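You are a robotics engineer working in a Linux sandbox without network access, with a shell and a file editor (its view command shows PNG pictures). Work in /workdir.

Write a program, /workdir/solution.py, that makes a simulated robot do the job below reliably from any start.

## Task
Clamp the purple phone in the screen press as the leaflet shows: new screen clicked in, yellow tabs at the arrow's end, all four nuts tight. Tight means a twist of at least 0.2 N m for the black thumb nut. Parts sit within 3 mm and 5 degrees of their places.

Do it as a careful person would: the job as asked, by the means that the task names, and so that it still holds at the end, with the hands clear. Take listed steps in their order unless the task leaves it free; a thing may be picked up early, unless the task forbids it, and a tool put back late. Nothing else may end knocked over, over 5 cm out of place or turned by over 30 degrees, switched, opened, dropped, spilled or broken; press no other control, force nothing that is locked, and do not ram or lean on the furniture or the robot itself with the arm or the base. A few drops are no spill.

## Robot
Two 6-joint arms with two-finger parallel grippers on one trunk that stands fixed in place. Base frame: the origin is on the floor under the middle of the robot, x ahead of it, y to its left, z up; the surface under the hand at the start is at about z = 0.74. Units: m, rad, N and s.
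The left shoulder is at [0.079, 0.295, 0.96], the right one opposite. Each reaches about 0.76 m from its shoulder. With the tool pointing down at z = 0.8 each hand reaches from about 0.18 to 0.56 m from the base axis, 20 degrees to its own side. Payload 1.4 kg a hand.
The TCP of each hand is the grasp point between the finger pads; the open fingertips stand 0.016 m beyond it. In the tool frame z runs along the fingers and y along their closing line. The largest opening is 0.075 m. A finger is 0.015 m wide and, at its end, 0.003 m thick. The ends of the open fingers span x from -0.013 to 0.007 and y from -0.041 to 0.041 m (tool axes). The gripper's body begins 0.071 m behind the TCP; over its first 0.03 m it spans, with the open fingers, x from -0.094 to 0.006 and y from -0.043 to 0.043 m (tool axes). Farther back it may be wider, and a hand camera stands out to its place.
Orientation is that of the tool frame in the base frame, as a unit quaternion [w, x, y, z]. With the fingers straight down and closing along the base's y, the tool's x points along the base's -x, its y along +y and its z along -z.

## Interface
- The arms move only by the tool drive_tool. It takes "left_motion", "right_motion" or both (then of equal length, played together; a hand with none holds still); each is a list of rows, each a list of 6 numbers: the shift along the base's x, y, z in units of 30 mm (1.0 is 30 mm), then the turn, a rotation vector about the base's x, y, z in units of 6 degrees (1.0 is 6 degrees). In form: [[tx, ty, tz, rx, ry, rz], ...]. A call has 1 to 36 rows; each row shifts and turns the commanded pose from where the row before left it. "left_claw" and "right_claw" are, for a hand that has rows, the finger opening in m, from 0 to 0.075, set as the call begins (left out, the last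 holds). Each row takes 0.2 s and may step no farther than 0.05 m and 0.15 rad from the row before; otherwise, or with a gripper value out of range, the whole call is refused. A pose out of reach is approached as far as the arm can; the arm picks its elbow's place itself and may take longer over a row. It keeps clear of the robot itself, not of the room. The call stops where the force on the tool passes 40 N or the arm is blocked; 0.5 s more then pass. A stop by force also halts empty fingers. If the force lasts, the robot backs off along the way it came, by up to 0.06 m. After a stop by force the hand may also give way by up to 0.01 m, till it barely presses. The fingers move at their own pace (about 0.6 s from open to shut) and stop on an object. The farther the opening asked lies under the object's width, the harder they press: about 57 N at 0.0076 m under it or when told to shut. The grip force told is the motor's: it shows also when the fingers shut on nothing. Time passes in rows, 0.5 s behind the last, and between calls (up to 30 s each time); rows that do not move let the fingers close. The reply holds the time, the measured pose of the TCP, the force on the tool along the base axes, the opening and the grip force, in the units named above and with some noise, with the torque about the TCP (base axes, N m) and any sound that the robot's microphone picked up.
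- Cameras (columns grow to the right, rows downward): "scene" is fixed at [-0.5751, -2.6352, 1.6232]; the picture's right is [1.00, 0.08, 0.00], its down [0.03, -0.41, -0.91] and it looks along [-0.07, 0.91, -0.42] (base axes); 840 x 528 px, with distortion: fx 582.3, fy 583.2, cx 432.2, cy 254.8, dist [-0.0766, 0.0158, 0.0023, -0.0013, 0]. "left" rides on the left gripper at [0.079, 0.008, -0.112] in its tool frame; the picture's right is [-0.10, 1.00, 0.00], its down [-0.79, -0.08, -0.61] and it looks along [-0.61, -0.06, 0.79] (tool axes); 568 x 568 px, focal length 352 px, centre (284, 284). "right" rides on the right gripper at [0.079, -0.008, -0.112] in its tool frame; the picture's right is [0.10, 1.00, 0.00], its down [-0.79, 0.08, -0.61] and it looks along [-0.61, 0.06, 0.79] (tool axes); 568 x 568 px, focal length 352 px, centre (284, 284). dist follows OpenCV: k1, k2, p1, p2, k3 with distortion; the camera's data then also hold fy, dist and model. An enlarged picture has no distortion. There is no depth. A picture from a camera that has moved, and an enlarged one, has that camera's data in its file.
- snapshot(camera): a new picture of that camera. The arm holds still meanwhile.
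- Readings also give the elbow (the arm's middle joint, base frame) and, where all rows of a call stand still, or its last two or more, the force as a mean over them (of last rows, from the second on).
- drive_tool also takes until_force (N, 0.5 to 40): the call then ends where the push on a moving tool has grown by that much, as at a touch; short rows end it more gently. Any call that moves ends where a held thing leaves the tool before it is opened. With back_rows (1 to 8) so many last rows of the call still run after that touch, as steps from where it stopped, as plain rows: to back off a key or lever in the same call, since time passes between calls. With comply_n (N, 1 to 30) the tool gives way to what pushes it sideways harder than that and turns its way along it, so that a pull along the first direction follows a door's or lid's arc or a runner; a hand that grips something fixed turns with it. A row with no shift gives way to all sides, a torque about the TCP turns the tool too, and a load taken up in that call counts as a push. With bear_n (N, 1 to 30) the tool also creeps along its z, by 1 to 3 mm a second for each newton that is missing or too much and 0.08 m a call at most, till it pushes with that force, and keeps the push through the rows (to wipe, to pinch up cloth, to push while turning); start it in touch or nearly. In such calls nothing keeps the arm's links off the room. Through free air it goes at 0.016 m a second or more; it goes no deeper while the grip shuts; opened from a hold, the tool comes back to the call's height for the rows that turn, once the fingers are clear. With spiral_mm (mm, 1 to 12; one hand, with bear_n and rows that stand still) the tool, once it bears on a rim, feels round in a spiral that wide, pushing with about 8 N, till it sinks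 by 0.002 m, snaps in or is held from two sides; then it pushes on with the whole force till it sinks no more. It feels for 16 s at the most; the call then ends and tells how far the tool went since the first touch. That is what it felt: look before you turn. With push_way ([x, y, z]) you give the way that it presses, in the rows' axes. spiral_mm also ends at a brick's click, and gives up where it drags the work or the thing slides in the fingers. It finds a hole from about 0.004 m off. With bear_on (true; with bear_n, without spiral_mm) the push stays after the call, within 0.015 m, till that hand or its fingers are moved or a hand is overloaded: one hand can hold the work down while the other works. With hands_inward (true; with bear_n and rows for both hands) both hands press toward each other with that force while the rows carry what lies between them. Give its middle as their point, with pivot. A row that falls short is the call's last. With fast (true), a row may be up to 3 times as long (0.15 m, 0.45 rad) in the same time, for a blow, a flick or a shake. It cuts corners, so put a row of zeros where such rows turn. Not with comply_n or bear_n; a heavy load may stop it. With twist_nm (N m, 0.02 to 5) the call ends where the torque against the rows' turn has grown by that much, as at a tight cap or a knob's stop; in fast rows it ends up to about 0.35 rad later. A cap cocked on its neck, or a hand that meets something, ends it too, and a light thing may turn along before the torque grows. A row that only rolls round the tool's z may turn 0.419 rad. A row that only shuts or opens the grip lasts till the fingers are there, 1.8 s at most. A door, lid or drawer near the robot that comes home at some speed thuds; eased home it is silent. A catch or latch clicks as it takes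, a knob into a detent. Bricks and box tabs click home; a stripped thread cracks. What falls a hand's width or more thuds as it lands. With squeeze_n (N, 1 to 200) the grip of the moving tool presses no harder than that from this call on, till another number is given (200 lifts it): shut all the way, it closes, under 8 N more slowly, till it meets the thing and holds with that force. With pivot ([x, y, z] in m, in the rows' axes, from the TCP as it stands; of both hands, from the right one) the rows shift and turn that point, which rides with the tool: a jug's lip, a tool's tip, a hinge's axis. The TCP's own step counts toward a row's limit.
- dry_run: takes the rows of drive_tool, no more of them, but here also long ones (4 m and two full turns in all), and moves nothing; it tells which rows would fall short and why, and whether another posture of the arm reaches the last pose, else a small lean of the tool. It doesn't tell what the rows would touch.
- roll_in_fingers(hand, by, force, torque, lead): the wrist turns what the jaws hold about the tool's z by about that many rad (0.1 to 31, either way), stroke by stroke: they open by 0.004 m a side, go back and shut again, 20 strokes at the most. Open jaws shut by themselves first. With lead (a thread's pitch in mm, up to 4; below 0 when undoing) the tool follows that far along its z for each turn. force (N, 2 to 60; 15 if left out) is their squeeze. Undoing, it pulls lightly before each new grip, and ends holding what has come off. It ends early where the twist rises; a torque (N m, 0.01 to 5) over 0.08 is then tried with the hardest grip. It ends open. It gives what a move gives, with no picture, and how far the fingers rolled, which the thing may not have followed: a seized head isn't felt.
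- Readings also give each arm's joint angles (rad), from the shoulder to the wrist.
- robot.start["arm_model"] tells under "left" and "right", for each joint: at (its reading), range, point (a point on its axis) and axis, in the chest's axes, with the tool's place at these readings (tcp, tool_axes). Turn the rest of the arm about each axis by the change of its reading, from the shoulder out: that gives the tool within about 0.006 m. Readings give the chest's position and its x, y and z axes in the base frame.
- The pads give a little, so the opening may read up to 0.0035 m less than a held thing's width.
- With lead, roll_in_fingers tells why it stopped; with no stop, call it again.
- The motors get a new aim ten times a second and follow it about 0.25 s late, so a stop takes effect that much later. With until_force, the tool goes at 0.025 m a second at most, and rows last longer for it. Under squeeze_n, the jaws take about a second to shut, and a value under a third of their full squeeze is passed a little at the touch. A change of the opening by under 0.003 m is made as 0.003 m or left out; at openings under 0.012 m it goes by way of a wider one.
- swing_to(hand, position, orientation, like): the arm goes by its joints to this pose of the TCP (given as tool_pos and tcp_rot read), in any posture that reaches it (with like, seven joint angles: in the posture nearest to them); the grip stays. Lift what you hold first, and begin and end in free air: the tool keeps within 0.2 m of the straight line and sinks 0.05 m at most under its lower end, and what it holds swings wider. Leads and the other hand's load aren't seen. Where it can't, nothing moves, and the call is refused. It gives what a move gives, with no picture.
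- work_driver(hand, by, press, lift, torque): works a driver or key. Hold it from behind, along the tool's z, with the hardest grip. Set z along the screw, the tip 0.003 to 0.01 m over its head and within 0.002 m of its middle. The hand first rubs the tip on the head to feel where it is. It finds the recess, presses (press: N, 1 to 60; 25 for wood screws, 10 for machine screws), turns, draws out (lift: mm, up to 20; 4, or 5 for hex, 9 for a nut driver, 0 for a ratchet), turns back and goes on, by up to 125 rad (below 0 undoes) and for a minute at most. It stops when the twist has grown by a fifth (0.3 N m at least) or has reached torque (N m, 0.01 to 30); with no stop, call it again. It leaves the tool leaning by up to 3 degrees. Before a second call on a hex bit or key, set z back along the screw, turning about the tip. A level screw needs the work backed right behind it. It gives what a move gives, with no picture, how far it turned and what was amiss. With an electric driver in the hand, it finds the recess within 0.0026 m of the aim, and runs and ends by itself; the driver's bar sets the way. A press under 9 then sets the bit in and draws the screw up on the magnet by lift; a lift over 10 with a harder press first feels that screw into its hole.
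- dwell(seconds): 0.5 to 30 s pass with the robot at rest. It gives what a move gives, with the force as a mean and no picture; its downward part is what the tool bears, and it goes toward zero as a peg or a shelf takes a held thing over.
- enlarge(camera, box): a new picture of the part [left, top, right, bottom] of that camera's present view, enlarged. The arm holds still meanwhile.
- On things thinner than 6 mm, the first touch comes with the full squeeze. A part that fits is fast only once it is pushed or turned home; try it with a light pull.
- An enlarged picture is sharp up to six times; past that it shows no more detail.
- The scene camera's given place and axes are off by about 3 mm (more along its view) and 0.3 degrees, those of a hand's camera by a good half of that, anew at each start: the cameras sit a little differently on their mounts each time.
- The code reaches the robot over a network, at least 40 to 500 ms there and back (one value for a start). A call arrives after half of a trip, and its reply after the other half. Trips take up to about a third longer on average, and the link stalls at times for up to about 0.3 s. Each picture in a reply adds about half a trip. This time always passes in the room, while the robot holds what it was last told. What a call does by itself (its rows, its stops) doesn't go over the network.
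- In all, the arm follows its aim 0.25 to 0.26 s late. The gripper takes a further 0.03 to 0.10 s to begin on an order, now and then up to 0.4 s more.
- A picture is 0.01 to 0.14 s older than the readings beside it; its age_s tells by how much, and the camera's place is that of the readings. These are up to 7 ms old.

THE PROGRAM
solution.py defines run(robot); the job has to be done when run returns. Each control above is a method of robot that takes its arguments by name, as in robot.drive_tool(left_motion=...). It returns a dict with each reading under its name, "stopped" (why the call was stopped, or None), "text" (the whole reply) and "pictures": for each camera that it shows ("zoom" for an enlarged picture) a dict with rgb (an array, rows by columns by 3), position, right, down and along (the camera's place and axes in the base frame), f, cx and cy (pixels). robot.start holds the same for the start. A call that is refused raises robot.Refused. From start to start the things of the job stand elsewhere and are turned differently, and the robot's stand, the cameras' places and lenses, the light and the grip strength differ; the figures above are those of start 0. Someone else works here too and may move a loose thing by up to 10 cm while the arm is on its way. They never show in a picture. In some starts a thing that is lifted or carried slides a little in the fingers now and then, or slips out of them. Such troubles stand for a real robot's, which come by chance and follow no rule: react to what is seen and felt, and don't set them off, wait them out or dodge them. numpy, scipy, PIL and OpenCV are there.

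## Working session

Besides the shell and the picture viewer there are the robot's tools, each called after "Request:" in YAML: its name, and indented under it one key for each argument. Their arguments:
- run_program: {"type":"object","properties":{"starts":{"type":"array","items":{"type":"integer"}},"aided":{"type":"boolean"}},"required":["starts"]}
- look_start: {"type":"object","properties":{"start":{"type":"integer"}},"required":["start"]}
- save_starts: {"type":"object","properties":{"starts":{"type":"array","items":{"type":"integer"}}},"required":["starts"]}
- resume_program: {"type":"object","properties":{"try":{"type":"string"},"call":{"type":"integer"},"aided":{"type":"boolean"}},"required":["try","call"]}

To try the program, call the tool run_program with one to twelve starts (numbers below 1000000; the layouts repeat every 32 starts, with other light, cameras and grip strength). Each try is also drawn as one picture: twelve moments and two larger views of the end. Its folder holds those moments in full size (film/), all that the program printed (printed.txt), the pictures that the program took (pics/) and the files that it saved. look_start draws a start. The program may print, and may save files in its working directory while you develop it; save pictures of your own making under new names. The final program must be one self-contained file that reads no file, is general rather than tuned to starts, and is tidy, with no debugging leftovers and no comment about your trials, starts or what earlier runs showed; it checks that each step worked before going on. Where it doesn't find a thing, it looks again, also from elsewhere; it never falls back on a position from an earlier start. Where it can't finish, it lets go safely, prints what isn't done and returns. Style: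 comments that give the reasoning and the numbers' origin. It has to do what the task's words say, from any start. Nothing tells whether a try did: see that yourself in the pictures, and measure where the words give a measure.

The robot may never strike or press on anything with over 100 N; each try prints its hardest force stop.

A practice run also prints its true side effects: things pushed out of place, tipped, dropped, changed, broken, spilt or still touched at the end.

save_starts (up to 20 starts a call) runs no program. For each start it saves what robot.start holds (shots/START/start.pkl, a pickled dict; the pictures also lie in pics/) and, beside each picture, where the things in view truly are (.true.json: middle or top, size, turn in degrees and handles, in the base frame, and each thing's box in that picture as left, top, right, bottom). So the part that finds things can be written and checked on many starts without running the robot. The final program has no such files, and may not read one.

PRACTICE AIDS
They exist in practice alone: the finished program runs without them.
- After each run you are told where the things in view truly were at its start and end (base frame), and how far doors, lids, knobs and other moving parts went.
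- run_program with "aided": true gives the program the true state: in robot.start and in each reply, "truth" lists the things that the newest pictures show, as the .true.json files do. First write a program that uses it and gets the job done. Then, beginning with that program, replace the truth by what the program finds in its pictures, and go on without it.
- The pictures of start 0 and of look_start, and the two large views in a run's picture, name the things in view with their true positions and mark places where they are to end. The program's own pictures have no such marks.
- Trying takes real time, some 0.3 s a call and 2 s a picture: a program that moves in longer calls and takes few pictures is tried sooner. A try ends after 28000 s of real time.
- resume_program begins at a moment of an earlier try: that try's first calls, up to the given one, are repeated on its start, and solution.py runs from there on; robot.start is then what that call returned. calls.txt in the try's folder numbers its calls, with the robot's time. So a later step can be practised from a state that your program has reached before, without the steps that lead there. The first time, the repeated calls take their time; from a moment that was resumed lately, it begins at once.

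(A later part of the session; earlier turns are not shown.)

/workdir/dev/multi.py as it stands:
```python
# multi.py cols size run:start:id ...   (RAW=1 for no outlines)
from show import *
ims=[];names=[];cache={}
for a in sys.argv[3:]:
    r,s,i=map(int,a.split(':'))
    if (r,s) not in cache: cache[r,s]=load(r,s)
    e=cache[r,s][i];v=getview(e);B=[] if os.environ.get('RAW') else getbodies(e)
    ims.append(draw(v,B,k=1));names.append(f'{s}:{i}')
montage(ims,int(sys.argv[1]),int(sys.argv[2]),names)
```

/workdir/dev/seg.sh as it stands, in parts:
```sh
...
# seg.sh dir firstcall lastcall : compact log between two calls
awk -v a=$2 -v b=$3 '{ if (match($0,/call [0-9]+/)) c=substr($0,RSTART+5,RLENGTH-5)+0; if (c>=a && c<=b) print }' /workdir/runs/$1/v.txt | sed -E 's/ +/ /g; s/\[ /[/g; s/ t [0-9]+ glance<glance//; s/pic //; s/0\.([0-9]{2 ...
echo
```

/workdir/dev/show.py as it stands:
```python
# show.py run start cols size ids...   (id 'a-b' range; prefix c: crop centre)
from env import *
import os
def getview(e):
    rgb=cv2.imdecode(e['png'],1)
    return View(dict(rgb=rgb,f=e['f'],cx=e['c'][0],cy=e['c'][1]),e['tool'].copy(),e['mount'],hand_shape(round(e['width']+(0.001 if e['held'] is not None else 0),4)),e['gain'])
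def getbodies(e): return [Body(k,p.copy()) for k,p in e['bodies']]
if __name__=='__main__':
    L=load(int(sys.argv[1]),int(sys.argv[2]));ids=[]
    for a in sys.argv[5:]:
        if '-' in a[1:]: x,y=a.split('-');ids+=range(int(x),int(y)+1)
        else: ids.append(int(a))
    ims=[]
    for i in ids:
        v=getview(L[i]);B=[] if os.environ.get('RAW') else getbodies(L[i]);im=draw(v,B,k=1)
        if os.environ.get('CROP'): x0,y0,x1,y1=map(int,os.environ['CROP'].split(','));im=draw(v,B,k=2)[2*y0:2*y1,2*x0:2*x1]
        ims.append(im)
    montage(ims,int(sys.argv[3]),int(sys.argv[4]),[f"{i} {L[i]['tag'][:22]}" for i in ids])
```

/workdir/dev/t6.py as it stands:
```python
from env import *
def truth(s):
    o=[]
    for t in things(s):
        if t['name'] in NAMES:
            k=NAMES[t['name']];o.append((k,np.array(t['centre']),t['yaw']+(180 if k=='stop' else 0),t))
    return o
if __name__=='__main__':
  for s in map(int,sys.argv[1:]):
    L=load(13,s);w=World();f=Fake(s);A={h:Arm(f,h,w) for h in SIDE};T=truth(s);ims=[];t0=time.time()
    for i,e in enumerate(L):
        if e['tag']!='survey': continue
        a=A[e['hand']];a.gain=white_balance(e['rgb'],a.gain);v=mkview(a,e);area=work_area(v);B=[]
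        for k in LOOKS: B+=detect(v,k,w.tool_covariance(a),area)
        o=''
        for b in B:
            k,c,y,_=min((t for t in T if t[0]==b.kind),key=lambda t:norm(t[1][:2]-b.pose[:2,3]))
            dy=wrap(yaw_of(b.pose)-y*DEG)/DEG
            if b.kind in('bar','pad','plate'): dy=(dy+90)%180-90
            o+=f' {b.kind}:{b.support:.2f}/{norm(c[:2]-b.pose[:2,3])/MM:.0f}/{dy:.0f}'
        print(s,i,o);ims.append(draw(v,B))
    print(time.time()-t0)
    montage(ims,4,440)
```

```bash
cd /workdir/runs; for p in 1:110 10:69 10:217 2:214 3:79 6:93 6:229; do s=${p%:*}; c=${p#*:}; echo "--- $p"; grep -n -B3 "^trouble $c " 028_start$s/v.txt | sed -E 's/ +/ /g' | cut -c1-130; awk "/^trouble $c /{f=1} f&&/^found/{print; exit}" 028_start$s/v.txt | cut -c1-200;  awk "/^plan/{p=\$0} /^trouble $c /{print p; exit}" 028_start$s/v.txt; done
```

```text
--- 1:110
95- settle left [ 0.3 0.3 -0.2 0. 0.2 0.1] F [-1.2 0. -0.4]
96- [pic 35 call 110 t 208 glance<glance]
97- tool [0. 0. 0. 0. 0. 0.] 
98:trouble 110 lost sight of the stop
found stop [(array([381.3, 267.2, 739.3]), 1)]
plan stop left 0.7 yaw 90 pitch 10 lean 0 tip [-4.8  0.  11.9] to [557.5 327.1 756. ]
--- 10:69
49-plan stop left 0.0 yaw 90 pitch -0 lean 0 tip [-4.8 0. 11. ] to [398.8 301.5 756.2]
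50- [pic 23 call 69 t 153 glance<glance]
51- tool [ 0.7 -0.3 0.4 -0. -0.1 -0.1] base:0.87 stop:0.72
52:trouble 69 lost sight of the stop
found stop [(array([243.4, 421.7, 737.9]), 1)]
plan stop left 0.0 yaw 90 pitch -0 lean 0 tip [-4.8  0.  11. ] to [398.8 301.5 756.2]
--- 10:217
211-plan plate left 1.4 yaw 180 pitch 20 lean 0 tip [0. 0. 3.2] to [461.1 275.1 778.6]
212- [pic 66 call 217 t 492 glance<glance]
213- tool [-3. 1.8 -4. 0.4 0.7 0. ] bar:0.98 bar:0.89
214:trouble 217 lost sight of the plate
found plate [(array([521.1,  24.1, 754.9]), 6)]
plan plate left 1.4 yaw 180 pitch 20 lean 0 tip [0.  0.  3.2] to [461.1 275.1 778.6]
--- 2:214
199- tool [ 0.3 -1.3 -0. -0.1 0. -0.2] screen:0.89 pad:1.00 held 0.84 [-1. -0.1 0.5 -0.4 0.1 -0.1]
200-take phone True
201- call 214 drive_tool stopped stopped in row 36 (left hand): the held thing left the tool; the commanded pose is now the []
202:trouble 214 lost sight of the phone
found phone [(array([474.9, 218. , 776.2]), 12)]
plan phone left 0.7 yaw 180 pitch 10 lean 0 tip [0.  0.  0.4] to [477.7 194.1 762.3]
--- 3:79
62-plan stop left 0.0 yaw 90 pitch -0 lean 0 tip [-4.8 0. 11. ] to [479.5 242.4 756. ]
63- [pic 27 call 79 t 159 glance<glance]
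64- tool [ 0.6 -1. -0. -0.1 -0. -0.2] base:0.89 stop:0.91
65:trouble 79 lost sight of the stop
found stop [(array([301.3, 239.3, 738.3]), 1)]
plan stop left 0.0 yaw 90 pitch -0 lean 0 tip [-4.8  0.  11. ] to [479.5 242.4 756. ]
--- 6:93
62-plan stop left 1.8 yaw -90 pitch 20 lean 0 tip [-4.8 5. 12.7] to [451.8 129.5 756.5]
63- [pic 35 call 93 t 163 glance<glance]
64- tool [-0.4 2.3 -1. 0.2 0.2 0.2] base:0.87
65:trouble 93 lost sight of the stop
found stop [(array([559.2, 199.9, 739.5]), 2)]
plan stop left 1.8 yaw -90 pitch 20 lean 0 tip [-4.8  5.  12.7] to [451.8 129.5 756.5]
--- 6:229
216-plan plate X
217- [pic 75 call 229 t 431 glance<glance]
218- tool [ 0.9 -2.5 0.8 0. -0.1 -0.2] bar:0.98 bar:0.92
219:trouble 229 lost sight of the plate
found plate [(array([ 540.3, -104.3,  750.2]), 1)]
plan plate X
```

```bash
cd /workdir/dev; python3 multi.py 3 500 28:10:66 28:6:75 28:1:35
```

```text
(no output)
```

View /workdir/dev/v.png

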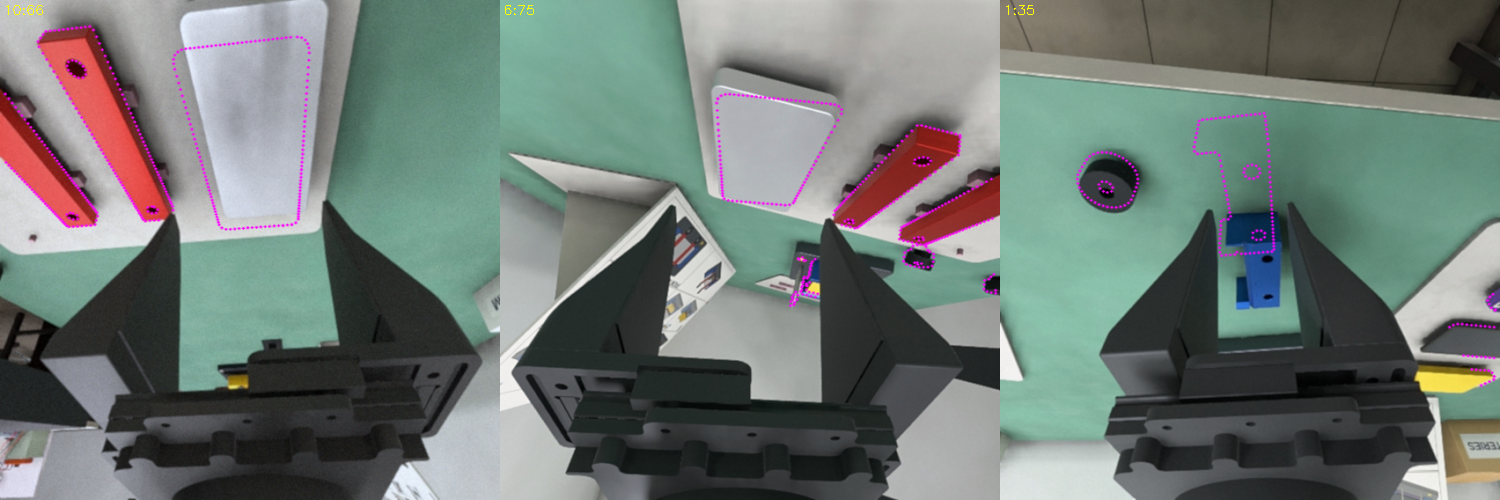

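```bash
cd /workdir/dev; cp -r src src_bak2; cat ed.py; cat t14.py; cat t18.py | head -40; cat truthworld.py
```

```text
def sub(f,a,b,n=1):
    f='/workdir/dev/'+f;s=open(f).read(); assert s.count(a)>=1,(f,a); open(f,'w').write(s.replace(a,b,n))
def cut(f,start,end,new):
    f='/workdir/dev/'+f;s=open(f).read();a=s.index(start);b=s.index(end,a) if end else len(s);open(f,'w').write(s[:a]+new+s[b:])
from truthworld import *
def describe(g):
    R = g.pose[:3, :3]
    return f'p{np.arctan2(-R[2,0],-R[2,2])/DEG:.0f}'+('l' if abs(R[2,1])>.01 else '')+('s' if g.approach is not g.pose else '')
for s in (map(int,sys.argv[1:]) if sys.argv[1:] else range(32)):
    w=truth_world(s);base=w.world.of_kind('base')[0];o=f'{s:2d}';t0=time.time()
    seats={'stop':[flat(-k*(PIN_X+STOP_HOLE_X)*MM,0,PLATE_TOP*MM,(k<0)*np.pi) for k in (1,-1)],'phone':[shift(z=.022)],'screen':[shift(z=.0315)],
      'pad':[flat(0,0,.031,a) for a in (0,np.pi)],'plate':[flat(0,0,.039,a) for a in (0,np.pi)],'bar':[flat(x,0,.049,a) for x in(-.036,.036) for a in (np.pi/2,-np.pi/2)]}
    lifts=dict(stop=.015,phone=.023,screen=.014,pad=.014,plate=.008,bar=.024)
    for k in seats:
        for b in w.world.of_kind(k):
            T=[(0,base.pose@p) for p in seats[k]];far=max(p[0,3] for _,p in T);T=[t for t in T if t[1][0,3]>far-1e-4]
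            P=Planner(w.arms.values(),k,w.obstacles(b));way=P.direct(b.pose,T,lifts[k]);tag=''
            if way.cost>4:
                r=P.relayed(b.pose,w.free.spots(k,[x for x in w.world.bodies if x is not b]),T,lifts[k],way.cost-2)
                if r.arm: tag=f'{r.arm.hand[0]}{r.cost:.0f}{describe(r.grasp)}>';way=P.direct(r.target,T,lifts[k])
            if way.cost>2 or tag: o+=f' {k[:3]}:{tag}'+(f'{way.arm.hand[0]}{way.cost:.0f}{describe(way.grasp)}' if way.arm else 'X')
            b.pose=T[way.index or 0][1];seats[k]=[p for p in seats[k] if norm(apply(base.pose@p,[0,0,0])-b.pose[:3,3])>.01]
    print(o,f'{time.time()-t0:.0f}s',flush=True)
from truthworld import *
def describe(g):
    R = g.pose[:3, :3]
    return f'p{np.arctan2(-R[2,0],-R[2,2])/DEG:.0f}'+('l' if abs(R[2,1])>.01 else '')+('s' if g.approach is not g.pose else '')
for s in (21,26,29,30):
    w=truth_world(s,Job)
    for k in ('phone','screen'): w.world.bodies.remove(w.world.of_kind(k)[0])
    print(s,'base',w.base.pose[:2,3],yaw_of(w.base.pose)/DEG)
    for k in ('pad','plate'):
        b=w.world.of_kind(k)[0];P=w.planner(b);print(' ',k,b.pose[:2,3],yaw_of(b.pose)/DEG)
        sg=-np.sign(b.pose[0,1])
        for d in (0,10,15):
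            o=''
            for th in (-20,-10,0,10,20):
                p=b.pose@shift(y=sg*d*MM)@rot_z(th*DEG)
                best=(np.inf,None,None)
                for g,a in product(grasps(k,p),w.arms.values()):
                    if g.cost>=best[0]: break
                    c=P.taking(a,g,p)
                    if c<best[0]: best=(c,a,g)
                o+=f' {th}:'+(f'{best[1].hand[0]}{best[0]:.1f}{describe(best[2])}' if best[1] else 'X').ljust(12)
            print('   ',d,o)
from env import *
from t6 import truth
HEIGHT=dict(base=70,stop=26,phone=8,screen=3,pad=8,plate=10,bar=10,nut=17)
def truth_world(s,cls=None):
    w=(cls or Workshop)(Fake(s));T=truth(s)
    for k,c,y,t in T:
        if k=='nut':
            p=shift(*c)@rot_z(y*DEG)@rot_y(t['tilt']*DEG)@shift(z=-.0085)
        else: p=flat(c[0],c[1],TABLE+LOOKS[k][1]*MM,y*DEG)
        w.world.enter(Body(k,p),LYING)
    P=w.free.points;bare=P[...,0]>w.edge+.01
    rests=[w.world.of_kind('screen')[0].pose]
    bars=w.world.of_kind('bar');pl=w.world.of_kind('plate')[0]
    far=min(bars,key=lambda b:norm((b.pose-pl.pose)[:3,3]));near=max(bars,key=lambda b:norm((b.pose-pl.pose)[:3,3]))
    r=far.pose.copy();r[:3,3]+=(near.pose-far.pose)[:3,3]*15/55;rests.append(r)
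    for r in rests:
        l=apply(inv(r),P);bare&=~((abs(l[...,0])<.11)&(abs(l[...,1])<.135))
    w.free.bare=bare;w.rests=rests
    return w
if __name__=='__main__':
    for s in range(32):
        w=truth_world(s);print(s,round(w.edge,3),w.missing(),[round(t[3]['tilt']) for t in truth(s) if t[0]=='nut'],w.world.of_kind('base')[0].pose[:2,3].round(2),'maxfree',w.free.distances(w.world.bodies).max().round(3))
    a=w.arms['left'];p=shift(.4,.3,.8)@pointing(0);o=w.obstacles()
    for f in (lambda:a.room_at(p),lambda:clearance(p,.05,o),lambda:w.free.spots('bar',w.world.bodies),lambda:grasps(w.world.of_kind('plate')[0])):
        t=time.time();[f() for _ in range(3)];print((time.time()-t)/3)
```

```bash
cd /workdir/dev && wc -l src/*.py && cat src/10_geom.py src/20_shapes.py
```

```text
  161 src/10_geom.py
  131 src/20_shapes.py
  254 src/30_vision.py
  196 src/40_arm.py
  101 src/50_world.py
  165 src/55_find.py
   69 src/57_map.py
  223 src/60_plan.py
  334 src/70_hands.py
  337 src/80_job.py
 1971 total
import re
from functools import lru_cache, partial
from itertools import product

import cv2
import numpy as np
from scipy.ndimage import gaussian_filter1d
from scipy.spatial import ConvexHull
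from scipy.spatial.transform import Rotation

MM = 1e-3
DEG = np.pi / 180
UP = np.array([0.0, 0.0, 1.0])


# ---------------------------------------------------------------- poses (4 x 4 matrices)

def rot_x(a):
    c, s = np.cos(a), np.sin(a)
    return np.array([[1, 0, 0, 0], [0, c, -s, 0], [0, s, c, 0], [0, 0, 0, 1.0]])


def rot_y(a):
    c, s = np.cos(a), np.sin(a)
    return np.array([[c, 0, s, 0], [0, 1, 0, 0], [-s, 0, c, 0], [0, 0, 0, 1.0]])


def rot_z(a):
    c, s = np.cos(a), np.sin(a)
    return np.array([[c, -s, 0, 0], [s, c, 0, 0], [0, 0, 1, 0], [0, 0, 0, 1.0]])


def shift(x=0.0, y=0.0, z=0.0):
    pose = np.eye(4)
    pose[:3, 3] = x, y, z
    return pose


def flat(x, y, z, yaw):
    """Pose of a thing that lies level."""
    return shift(x, y, z) @ rot_z(yaw)


def inv(pose):
    out = np.eye(4)
    out[:3, :3] = pose[:3, :3].T
    out[:3, 3] = -out[:3, :3] @ pose[:3, 3]
    return out


def apply(pose, points):
    return np.asarray(points, float) @ pose[:3, :3].T + pose[:3, 3]


def moved(pose, step):
    """The pose shifted by step[:3] and turned about its own origin by step[3:], in the outer axes."""
    out = pose.copy()
    out[:3, :3] = cv2.Rodrigues(np.array(step[3:], float))[0] @ pose[:3, :3]
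    out[:3, 3] += step[:3]
    return out


def between(start, end):
    """The step that takes start to end: moved(start, step) == end."""
    turn = Rotation.from_matrix(end[:3, :3] @ start[:3, :3].T).as_rotvec()
    return np.r_[end[:3, 3] - start[:3, 3], turn]


def raised(pose, height):
    return shift(z=height) @ pose


def yaw_of(pose):
    return np.arctan2(pose[1, 0], pose[0, 0])


def tilt_of(pose):
    return np.arccos(np.clip(pose[2, 2], -1, 1))


def wrap(angle):
    return (angle + np.pi) % (2 * np.pi) - np.pi


def norm(vector):
    return float(np.linalg.norm(vector))


def pointing(yaw, pitch=0.0, lean=0.0):
    """Tool axes: straight down, then leaned about its x, pitched about the closing line
    (above zero the camera's side dips) and turned about the vertical."""
    return rot_z(yaw) @ rot_y(-pitch) @ rot_x(lean) @ np.diag([-1.0, 1, -1, 1])


# ---------------------------------------------------------------- the arms' links
# Lengths and ranges are those of robot.start["arm_model"], turned to the upright posture.
# Joints: swivel, shoulder, elbow, wrist pitch, wrist yaw, roll; the right arm mirrors the left.

SIDE = {"left": 1, "right": -1}
UPPER_ARM, FOREARM, ELBOW_OFFSET = 0.264, 0.245, 0.06
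WRIST, HAND, CRANK = 0.074, 0.1663, 0.044
STRETCHED = np.arctan2(ELBOW_OFFSET, FOREARM)
JOINT_LOW = np.array([-2.583, -1.536, -np.inf, -1.536, 0.035, -2.059])
JOINT_HIGH = np.array([3.019, 2.059, 3.054, 1.536, 3.107, 2.059])


def swivel_axis(hand):
    return np.array([0.06, 0.3 * SIDE[hand], 0.96])


def link_frames(hand, q):
    """The frame behind each joint, and last the tool's."""
    side = SIDE[hand]
    steps = [shift(*swivel_axis(hand)) @ rot_z(-side * q[0]),
             shift(0.02) @ rot_y(q[1]),
             shift(z=UPPER_ARM) @ rot_y(q[2]),
             shift(-ELBOW_OFFSET, 0, FOREARM) @ rot_y(q[3]),
             shift(z=WRIST) @ rot_x(-side * (q[4] - np.pi / 2)),
             rot_z(-side * q[5]),
             shift(CRANK, 0, HAND)]
    frames = steps[:1]
    for step in steps[1:]:
        frames.append(frames[-1] @ step)
    return frames


def forward(hand, q):
    return link_frames(hand, q)[-1]


def inverse(hand, pose):
    """Joint angles (elbow up) for a tool pose; out of reach the elbow comes out bent backwards."""
    side = SIDE[hand]
    wrist = apply(pose, [-CRANK, 0, -HAND]) - swivel_axis(hand)
    swivel = np.arctan2(wrist[1], wrist[0])
    m = rot_z(-swivel) @ pose
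    pitch = np.arctan2(m[0, 2], m[2, 2]) % (2 * np.pi)
    out = np.hypot(wrist[0], wrist[1]) - 0.02 - WRIST * np.sin(pitch)
    up = wrist[2] - WRIST * np.cos(pitch)
    lower = np.hypot(ELBOW_OFFSET, FOREARM)
    cosine = (out ** 2 + up ** 2 - UPPER_ARM ** 2 - lower ** 2) / (2 * UPPER_ARM * lower)
    bend = np.arccos(max(cosine, -1)) if cosine <= 1 else -np.sqrt(2 * (cosine - 1))
    shoulder = np.arctan2(out, up) - np.arctan2(lower * np.sin(bend), UPPER_ARM + lower * np.cos(bend))
    return np.array([-side * swivel, shoulder, bend + STRETCHED, pitch - shoulder - bend - STRETCHED,
                     np.pi / 2 + side * np.arcsin(np.clip(m[1, 2], -1, 1)), -side * np.arctan2(m[1, 0], m[1, 1])])


def room(q):
    """Room to the nearest joint limit in rad. The arm stops 0.13 rad short of full stretch,
    and the room there is counted in length: 0.1 stands for 15 mm of reach."""
    bend = q[2] - STRETCHED
    return min(np.min(q - JOINT_LOW), np.min(JOINT_HIGH - q), 0.43 * (bend * abs(bend) - 0.13 ** 2))


def gravity_torques(hand, q):
    """Rough load (N m) on shoulder, elbow and wrist pitch; the links bend in step with it."""
    frames = link_frames(hand, q)
    masses = [(1, [0, 0, 0.13], 1.5), (2, [-0.05, 0, 0.12], 1.0), (3, [0, 0, 0.05], 0.45), (5, [0, 0, 0.07], 1.1)]
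    outward = frames[0][:3, 0]
    return np.array([sum(9.8 * mass * outward @ (apply(frames[link], centre) - frames[joint][:3, 3])
                         for link, centre, mass in masses if link >= joint) for joint in (1, 2, 3)])


# ---------------------------------------------------------------- shapes

class Piece:
    """A convex solid, or a flat mark on a top (1) or bottom (-1) face. Its outline is looked for
    in the given colour."""

    def __init__(self, points_mm, colour=None, mark=0):
        self.points = np.array(points_mm, float) * MM
        self.colour, self.mark = colour, mark
        self.planes = None
        if not mark:
            planes = ConvexHull(self.points).equations
            self.planes = planes[np.unique(planes.round(5), axis=0, return_index=True)[1]]


def rounded(length, width, radius, z, x=0.0, y=0.0):
    """Outline of a rectangle with round corners at height z."""
    points = []
    for quarter, (sx, sy) in enumerate([(1, 1), (-1, 1), (-1, -1), (1, -1)]):
        for a in np.linspace(quarter, quarter + 1, 5 if radius else 1) * np.pi / 2:
            points.append([x + sx * (length / 2 - radius) + radius * np.cos(a),
                           y + sy * (width / 2 - radius) + radius * np.sin(a), z])
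    return points


def slab(length, width, radius, bottom, top, x=0.0, y=0.0):
    return rounded(length, width, radius, bottom, x, y) + rounded(length, width, radius, top, x, y)


def circle(diameter, z, x=0.0, y=0.0, corners=24):
    return [[x + diameter / 2 * np.cos(a), y + diameter / 2 * np.sin(a), z]
            for a in np.arange(corners) * 2 * np.pi / corners]


def rod(diameter, bottom, top, x=0.0, y=0.0, corners=24):
    return circle(diameter, bottom, x, y, corners) + circle(diameter, top, x, y, corners)


QUADRANTS = [(1, 1), (-1, -1), (1, -1), (-1, 1)]

# All sizes are in mm, measured by fitting these shapes to enlarged hand-camera pictures. Each origin
# is the middle of the underside. The arrow and the yellow tabs lie towards -x, a stop's wings towards +x.
TABLE = 0.74
PLATE_TOP, BED_TOP, STUD_TOP = 16.0, 22.0, 70.0
PIN_X, STUD_X, STUD_Y, STOP_HOLE_X = 76.0, 36.0, 46.0, -7.6
NUT_HEAD, NUT_TOP = 6.7, 17.0


def bevelled(length, width, radius, height, bevel):
    return (slab(length, width, radius, bevel, height - bevel)
            + slab(length - 2 * bevel, width - 2 * bevel, radius - bevel, 0, height))


SHAPES = {
    "base": [Piece(slab(109.6, 47.7, 4, PLATE_TOP, BED_TOP - 0.4), "red"),
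             Piece([[-80.5, -49.2, PLATE_TOP], [-64.1, -55.4, PLATE_TOP], [-64.1, -43, PLATE_TOP]], "yellow", mark=1),
             Piece(slab(200, 120, 7.6, 0, 14.8)),
             Piece(rounded(199.4, 119.1, 7.5, 15), "grey", mark=1),
             Piece(rounded(200, 120, 7.6, 2.7), "dark", mark=1)]
    + [Piece(rod(5.9, 56.6, STUD_TOP - 1.7, i * STUD_X, j * STUD_Y, 16) + circle(4.2, STUD_TOP, i * STUD_X, j * STUD_Y, 16),
             "steel") for i, j in QUADRANTS]
    + [Piece(rod(5.6, PLATE_TOP, 56.2, i * STUD_X, j * STUD_Y, 8)) for i, j in QUADRANTS]
    + [Piece(rod(5, PLATE_TOP, 27.3, i * PIN_X, j * 20, 8)) for i, j in QUADRANTS],
    "stop": [Piece([[x, y, z] for y in (-34, 34) for x, z in [(-15.5, 0), (-15.5, 26), (3.3, 26), (5.9, 23.3), (5.9, 0)]],
                   "blue")]
    + [Piece([[x, s * y, z] for x in (5.9, 15.5) for y, z in [(29.6, 0), (29.6, 23), (32.5, 26), (34, 26), (34, 0)]],
             "blue") for s in (1, -1)]
    + [Piece(circle(7.3, 26, STOP_HOLE_X, y), "dark", mark=1) for y in (-20, 20)],
    "phone": [Piece(bevelled(124, 58, 8.6, 7, 0.9), "purple"),
              Piece(rounded(12.2, 25.2, 0, 7, -49.4), "yellow", mark=1),
              Piece(rounded(114.3, 50, 0, 7), "unpurple", mark=1)]
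    + [Piece(slab(108, 0.8, 0, 5, 8, 0, y), "purple") for y in (-28.7, 28.7)]
    + [Piece(slab(0.8, 42, 0, 5, 8, x, 0), "purple") for x in (-61.7, 61.7)],
    "screen": [Piece(bevelled(120, 54.1, 6.2, 3, 0.8), "dark"),
               Piece(rounded(11.9, 25.2, 0, 2.9, -49.8), "yellow", mark=1)],
    "pad": [Piece(bevelled(122, 55.9, 5.9, 8, 0.5), "yellow")],
    "plate": [Piece(bevelled(123, 57, 6, 10, 0.5)), Piece(rounded(122.4, 56.4, 6, 10), "silver", mark=1)],
    "bar": [Piece(slab(114, 19.8, 0, 0, 10), "red")]
    + [Piece(circle(7.2, 10, x), "dark", mark=1) for x in (-STUD_Y, STUD_Y)],
    "nut": [Piece(rod(26.2, NUT_HEAD, NUT_TOP, corners=36), "dark"), Piece(rod(15, 0, NUT_HEAD), "dark"),
            Piece(circle(6.6, NUT_TOP), "dark", mark=1), Piece(circle(6.6, 0), "dark", mark=-1)],
    "leaflet": [Piece([[x, y, z] for y in (-300, 300) for x, z in [(0, 0), (200, 0), (180, 265)]])],
}
# In the phone the screen's black edge runs into shadows, and only its tab is a safe mark.
INLAID_SCREEN = [Piece(SHAPES["screen"][0].points / MM), SHAPES["screen"][1]]
TWO_WAY = ("bar", "pad", "plate")   # these look and work the same when turned round

FINGERTIP = 16.0
# Cuts through a finger in the tool frame: z, x on the camera's side, x on the far side, thickness.
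FINGER_CUTS = [(16, 5.0, -5.0, 1.6), (14, 6.0, -6.8, 2.8), (-12.6, 7.1, -26.1, 6.6), (-36, 8.2, -46, 15.1),
               (-54, 8.8, -68, 22)]

# A 45 mm case behind the lens, square to the camera's view.
CAMERA_CASE = Piece([[x, y, z] for y in (-32, 32) for x, z in [(59, -125), (97, -96), (119, -124), (81, -153)]])


@lru_cache(maxsize=None)
def hand_shape(opening):
    """Both fingers, their slides, the gripper's body and the camera, for an opening in m."""
    half, pieces = opening / 2 / MM, []
    for s in (1, -1):
        cuts = [[[x, s * (half + y), z] for x in (near, far) for y in (0, thick)] for z, near, far, thick in FINGER_CUTS]
        pieces += [Piece(cuts[0] + cuts[1] + cuts[2], "dark"), Piece(cuts[2] + cuts[3], "dark"),
                   Piece(cuts[3] + cuts[4], "dark"), Piece(slab(103, 24, 0, -72, -51, -40.5, s * (half + 11)))]
    return pieces + [Piece(slab(104, 100, 0, -170, -60, -44)), CAMERA_CASE]


def solids(pieces, pose):
    """The convex pieces as they stand: corners, planes and the box round them."""
    back, out = inv(pose), []
    for piece in pieces:
        if not piece.mark:
            corners = apply(pose, piece.points)
            out.append((corners, piece.planes @ back, corners.min(0), corners.max(0)))
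    return out


def gap(first, second, enough):
    """A lower bound for the distance between two lists of solids, followed up to enough."""
    least = enough
    if not first or not second:
        return least
    lows, highs = np.array([solid[2] for solid in second]), np.array([solid[3] for solid in second])
    for corners, planes, low, high in first:
        for k in np.flatnonzero(np.maximum(lows - high, low - highs).max(1) < least):
            others, other_planes = second[k][:2]
            least = min(least, max((others @ planes[:, :3].T + planes[:, 3]).min(0).max(),
                                   (corners @ other_planes[:, :3].T + other_planes[:, 3]).min(0).max()))
    return least
```

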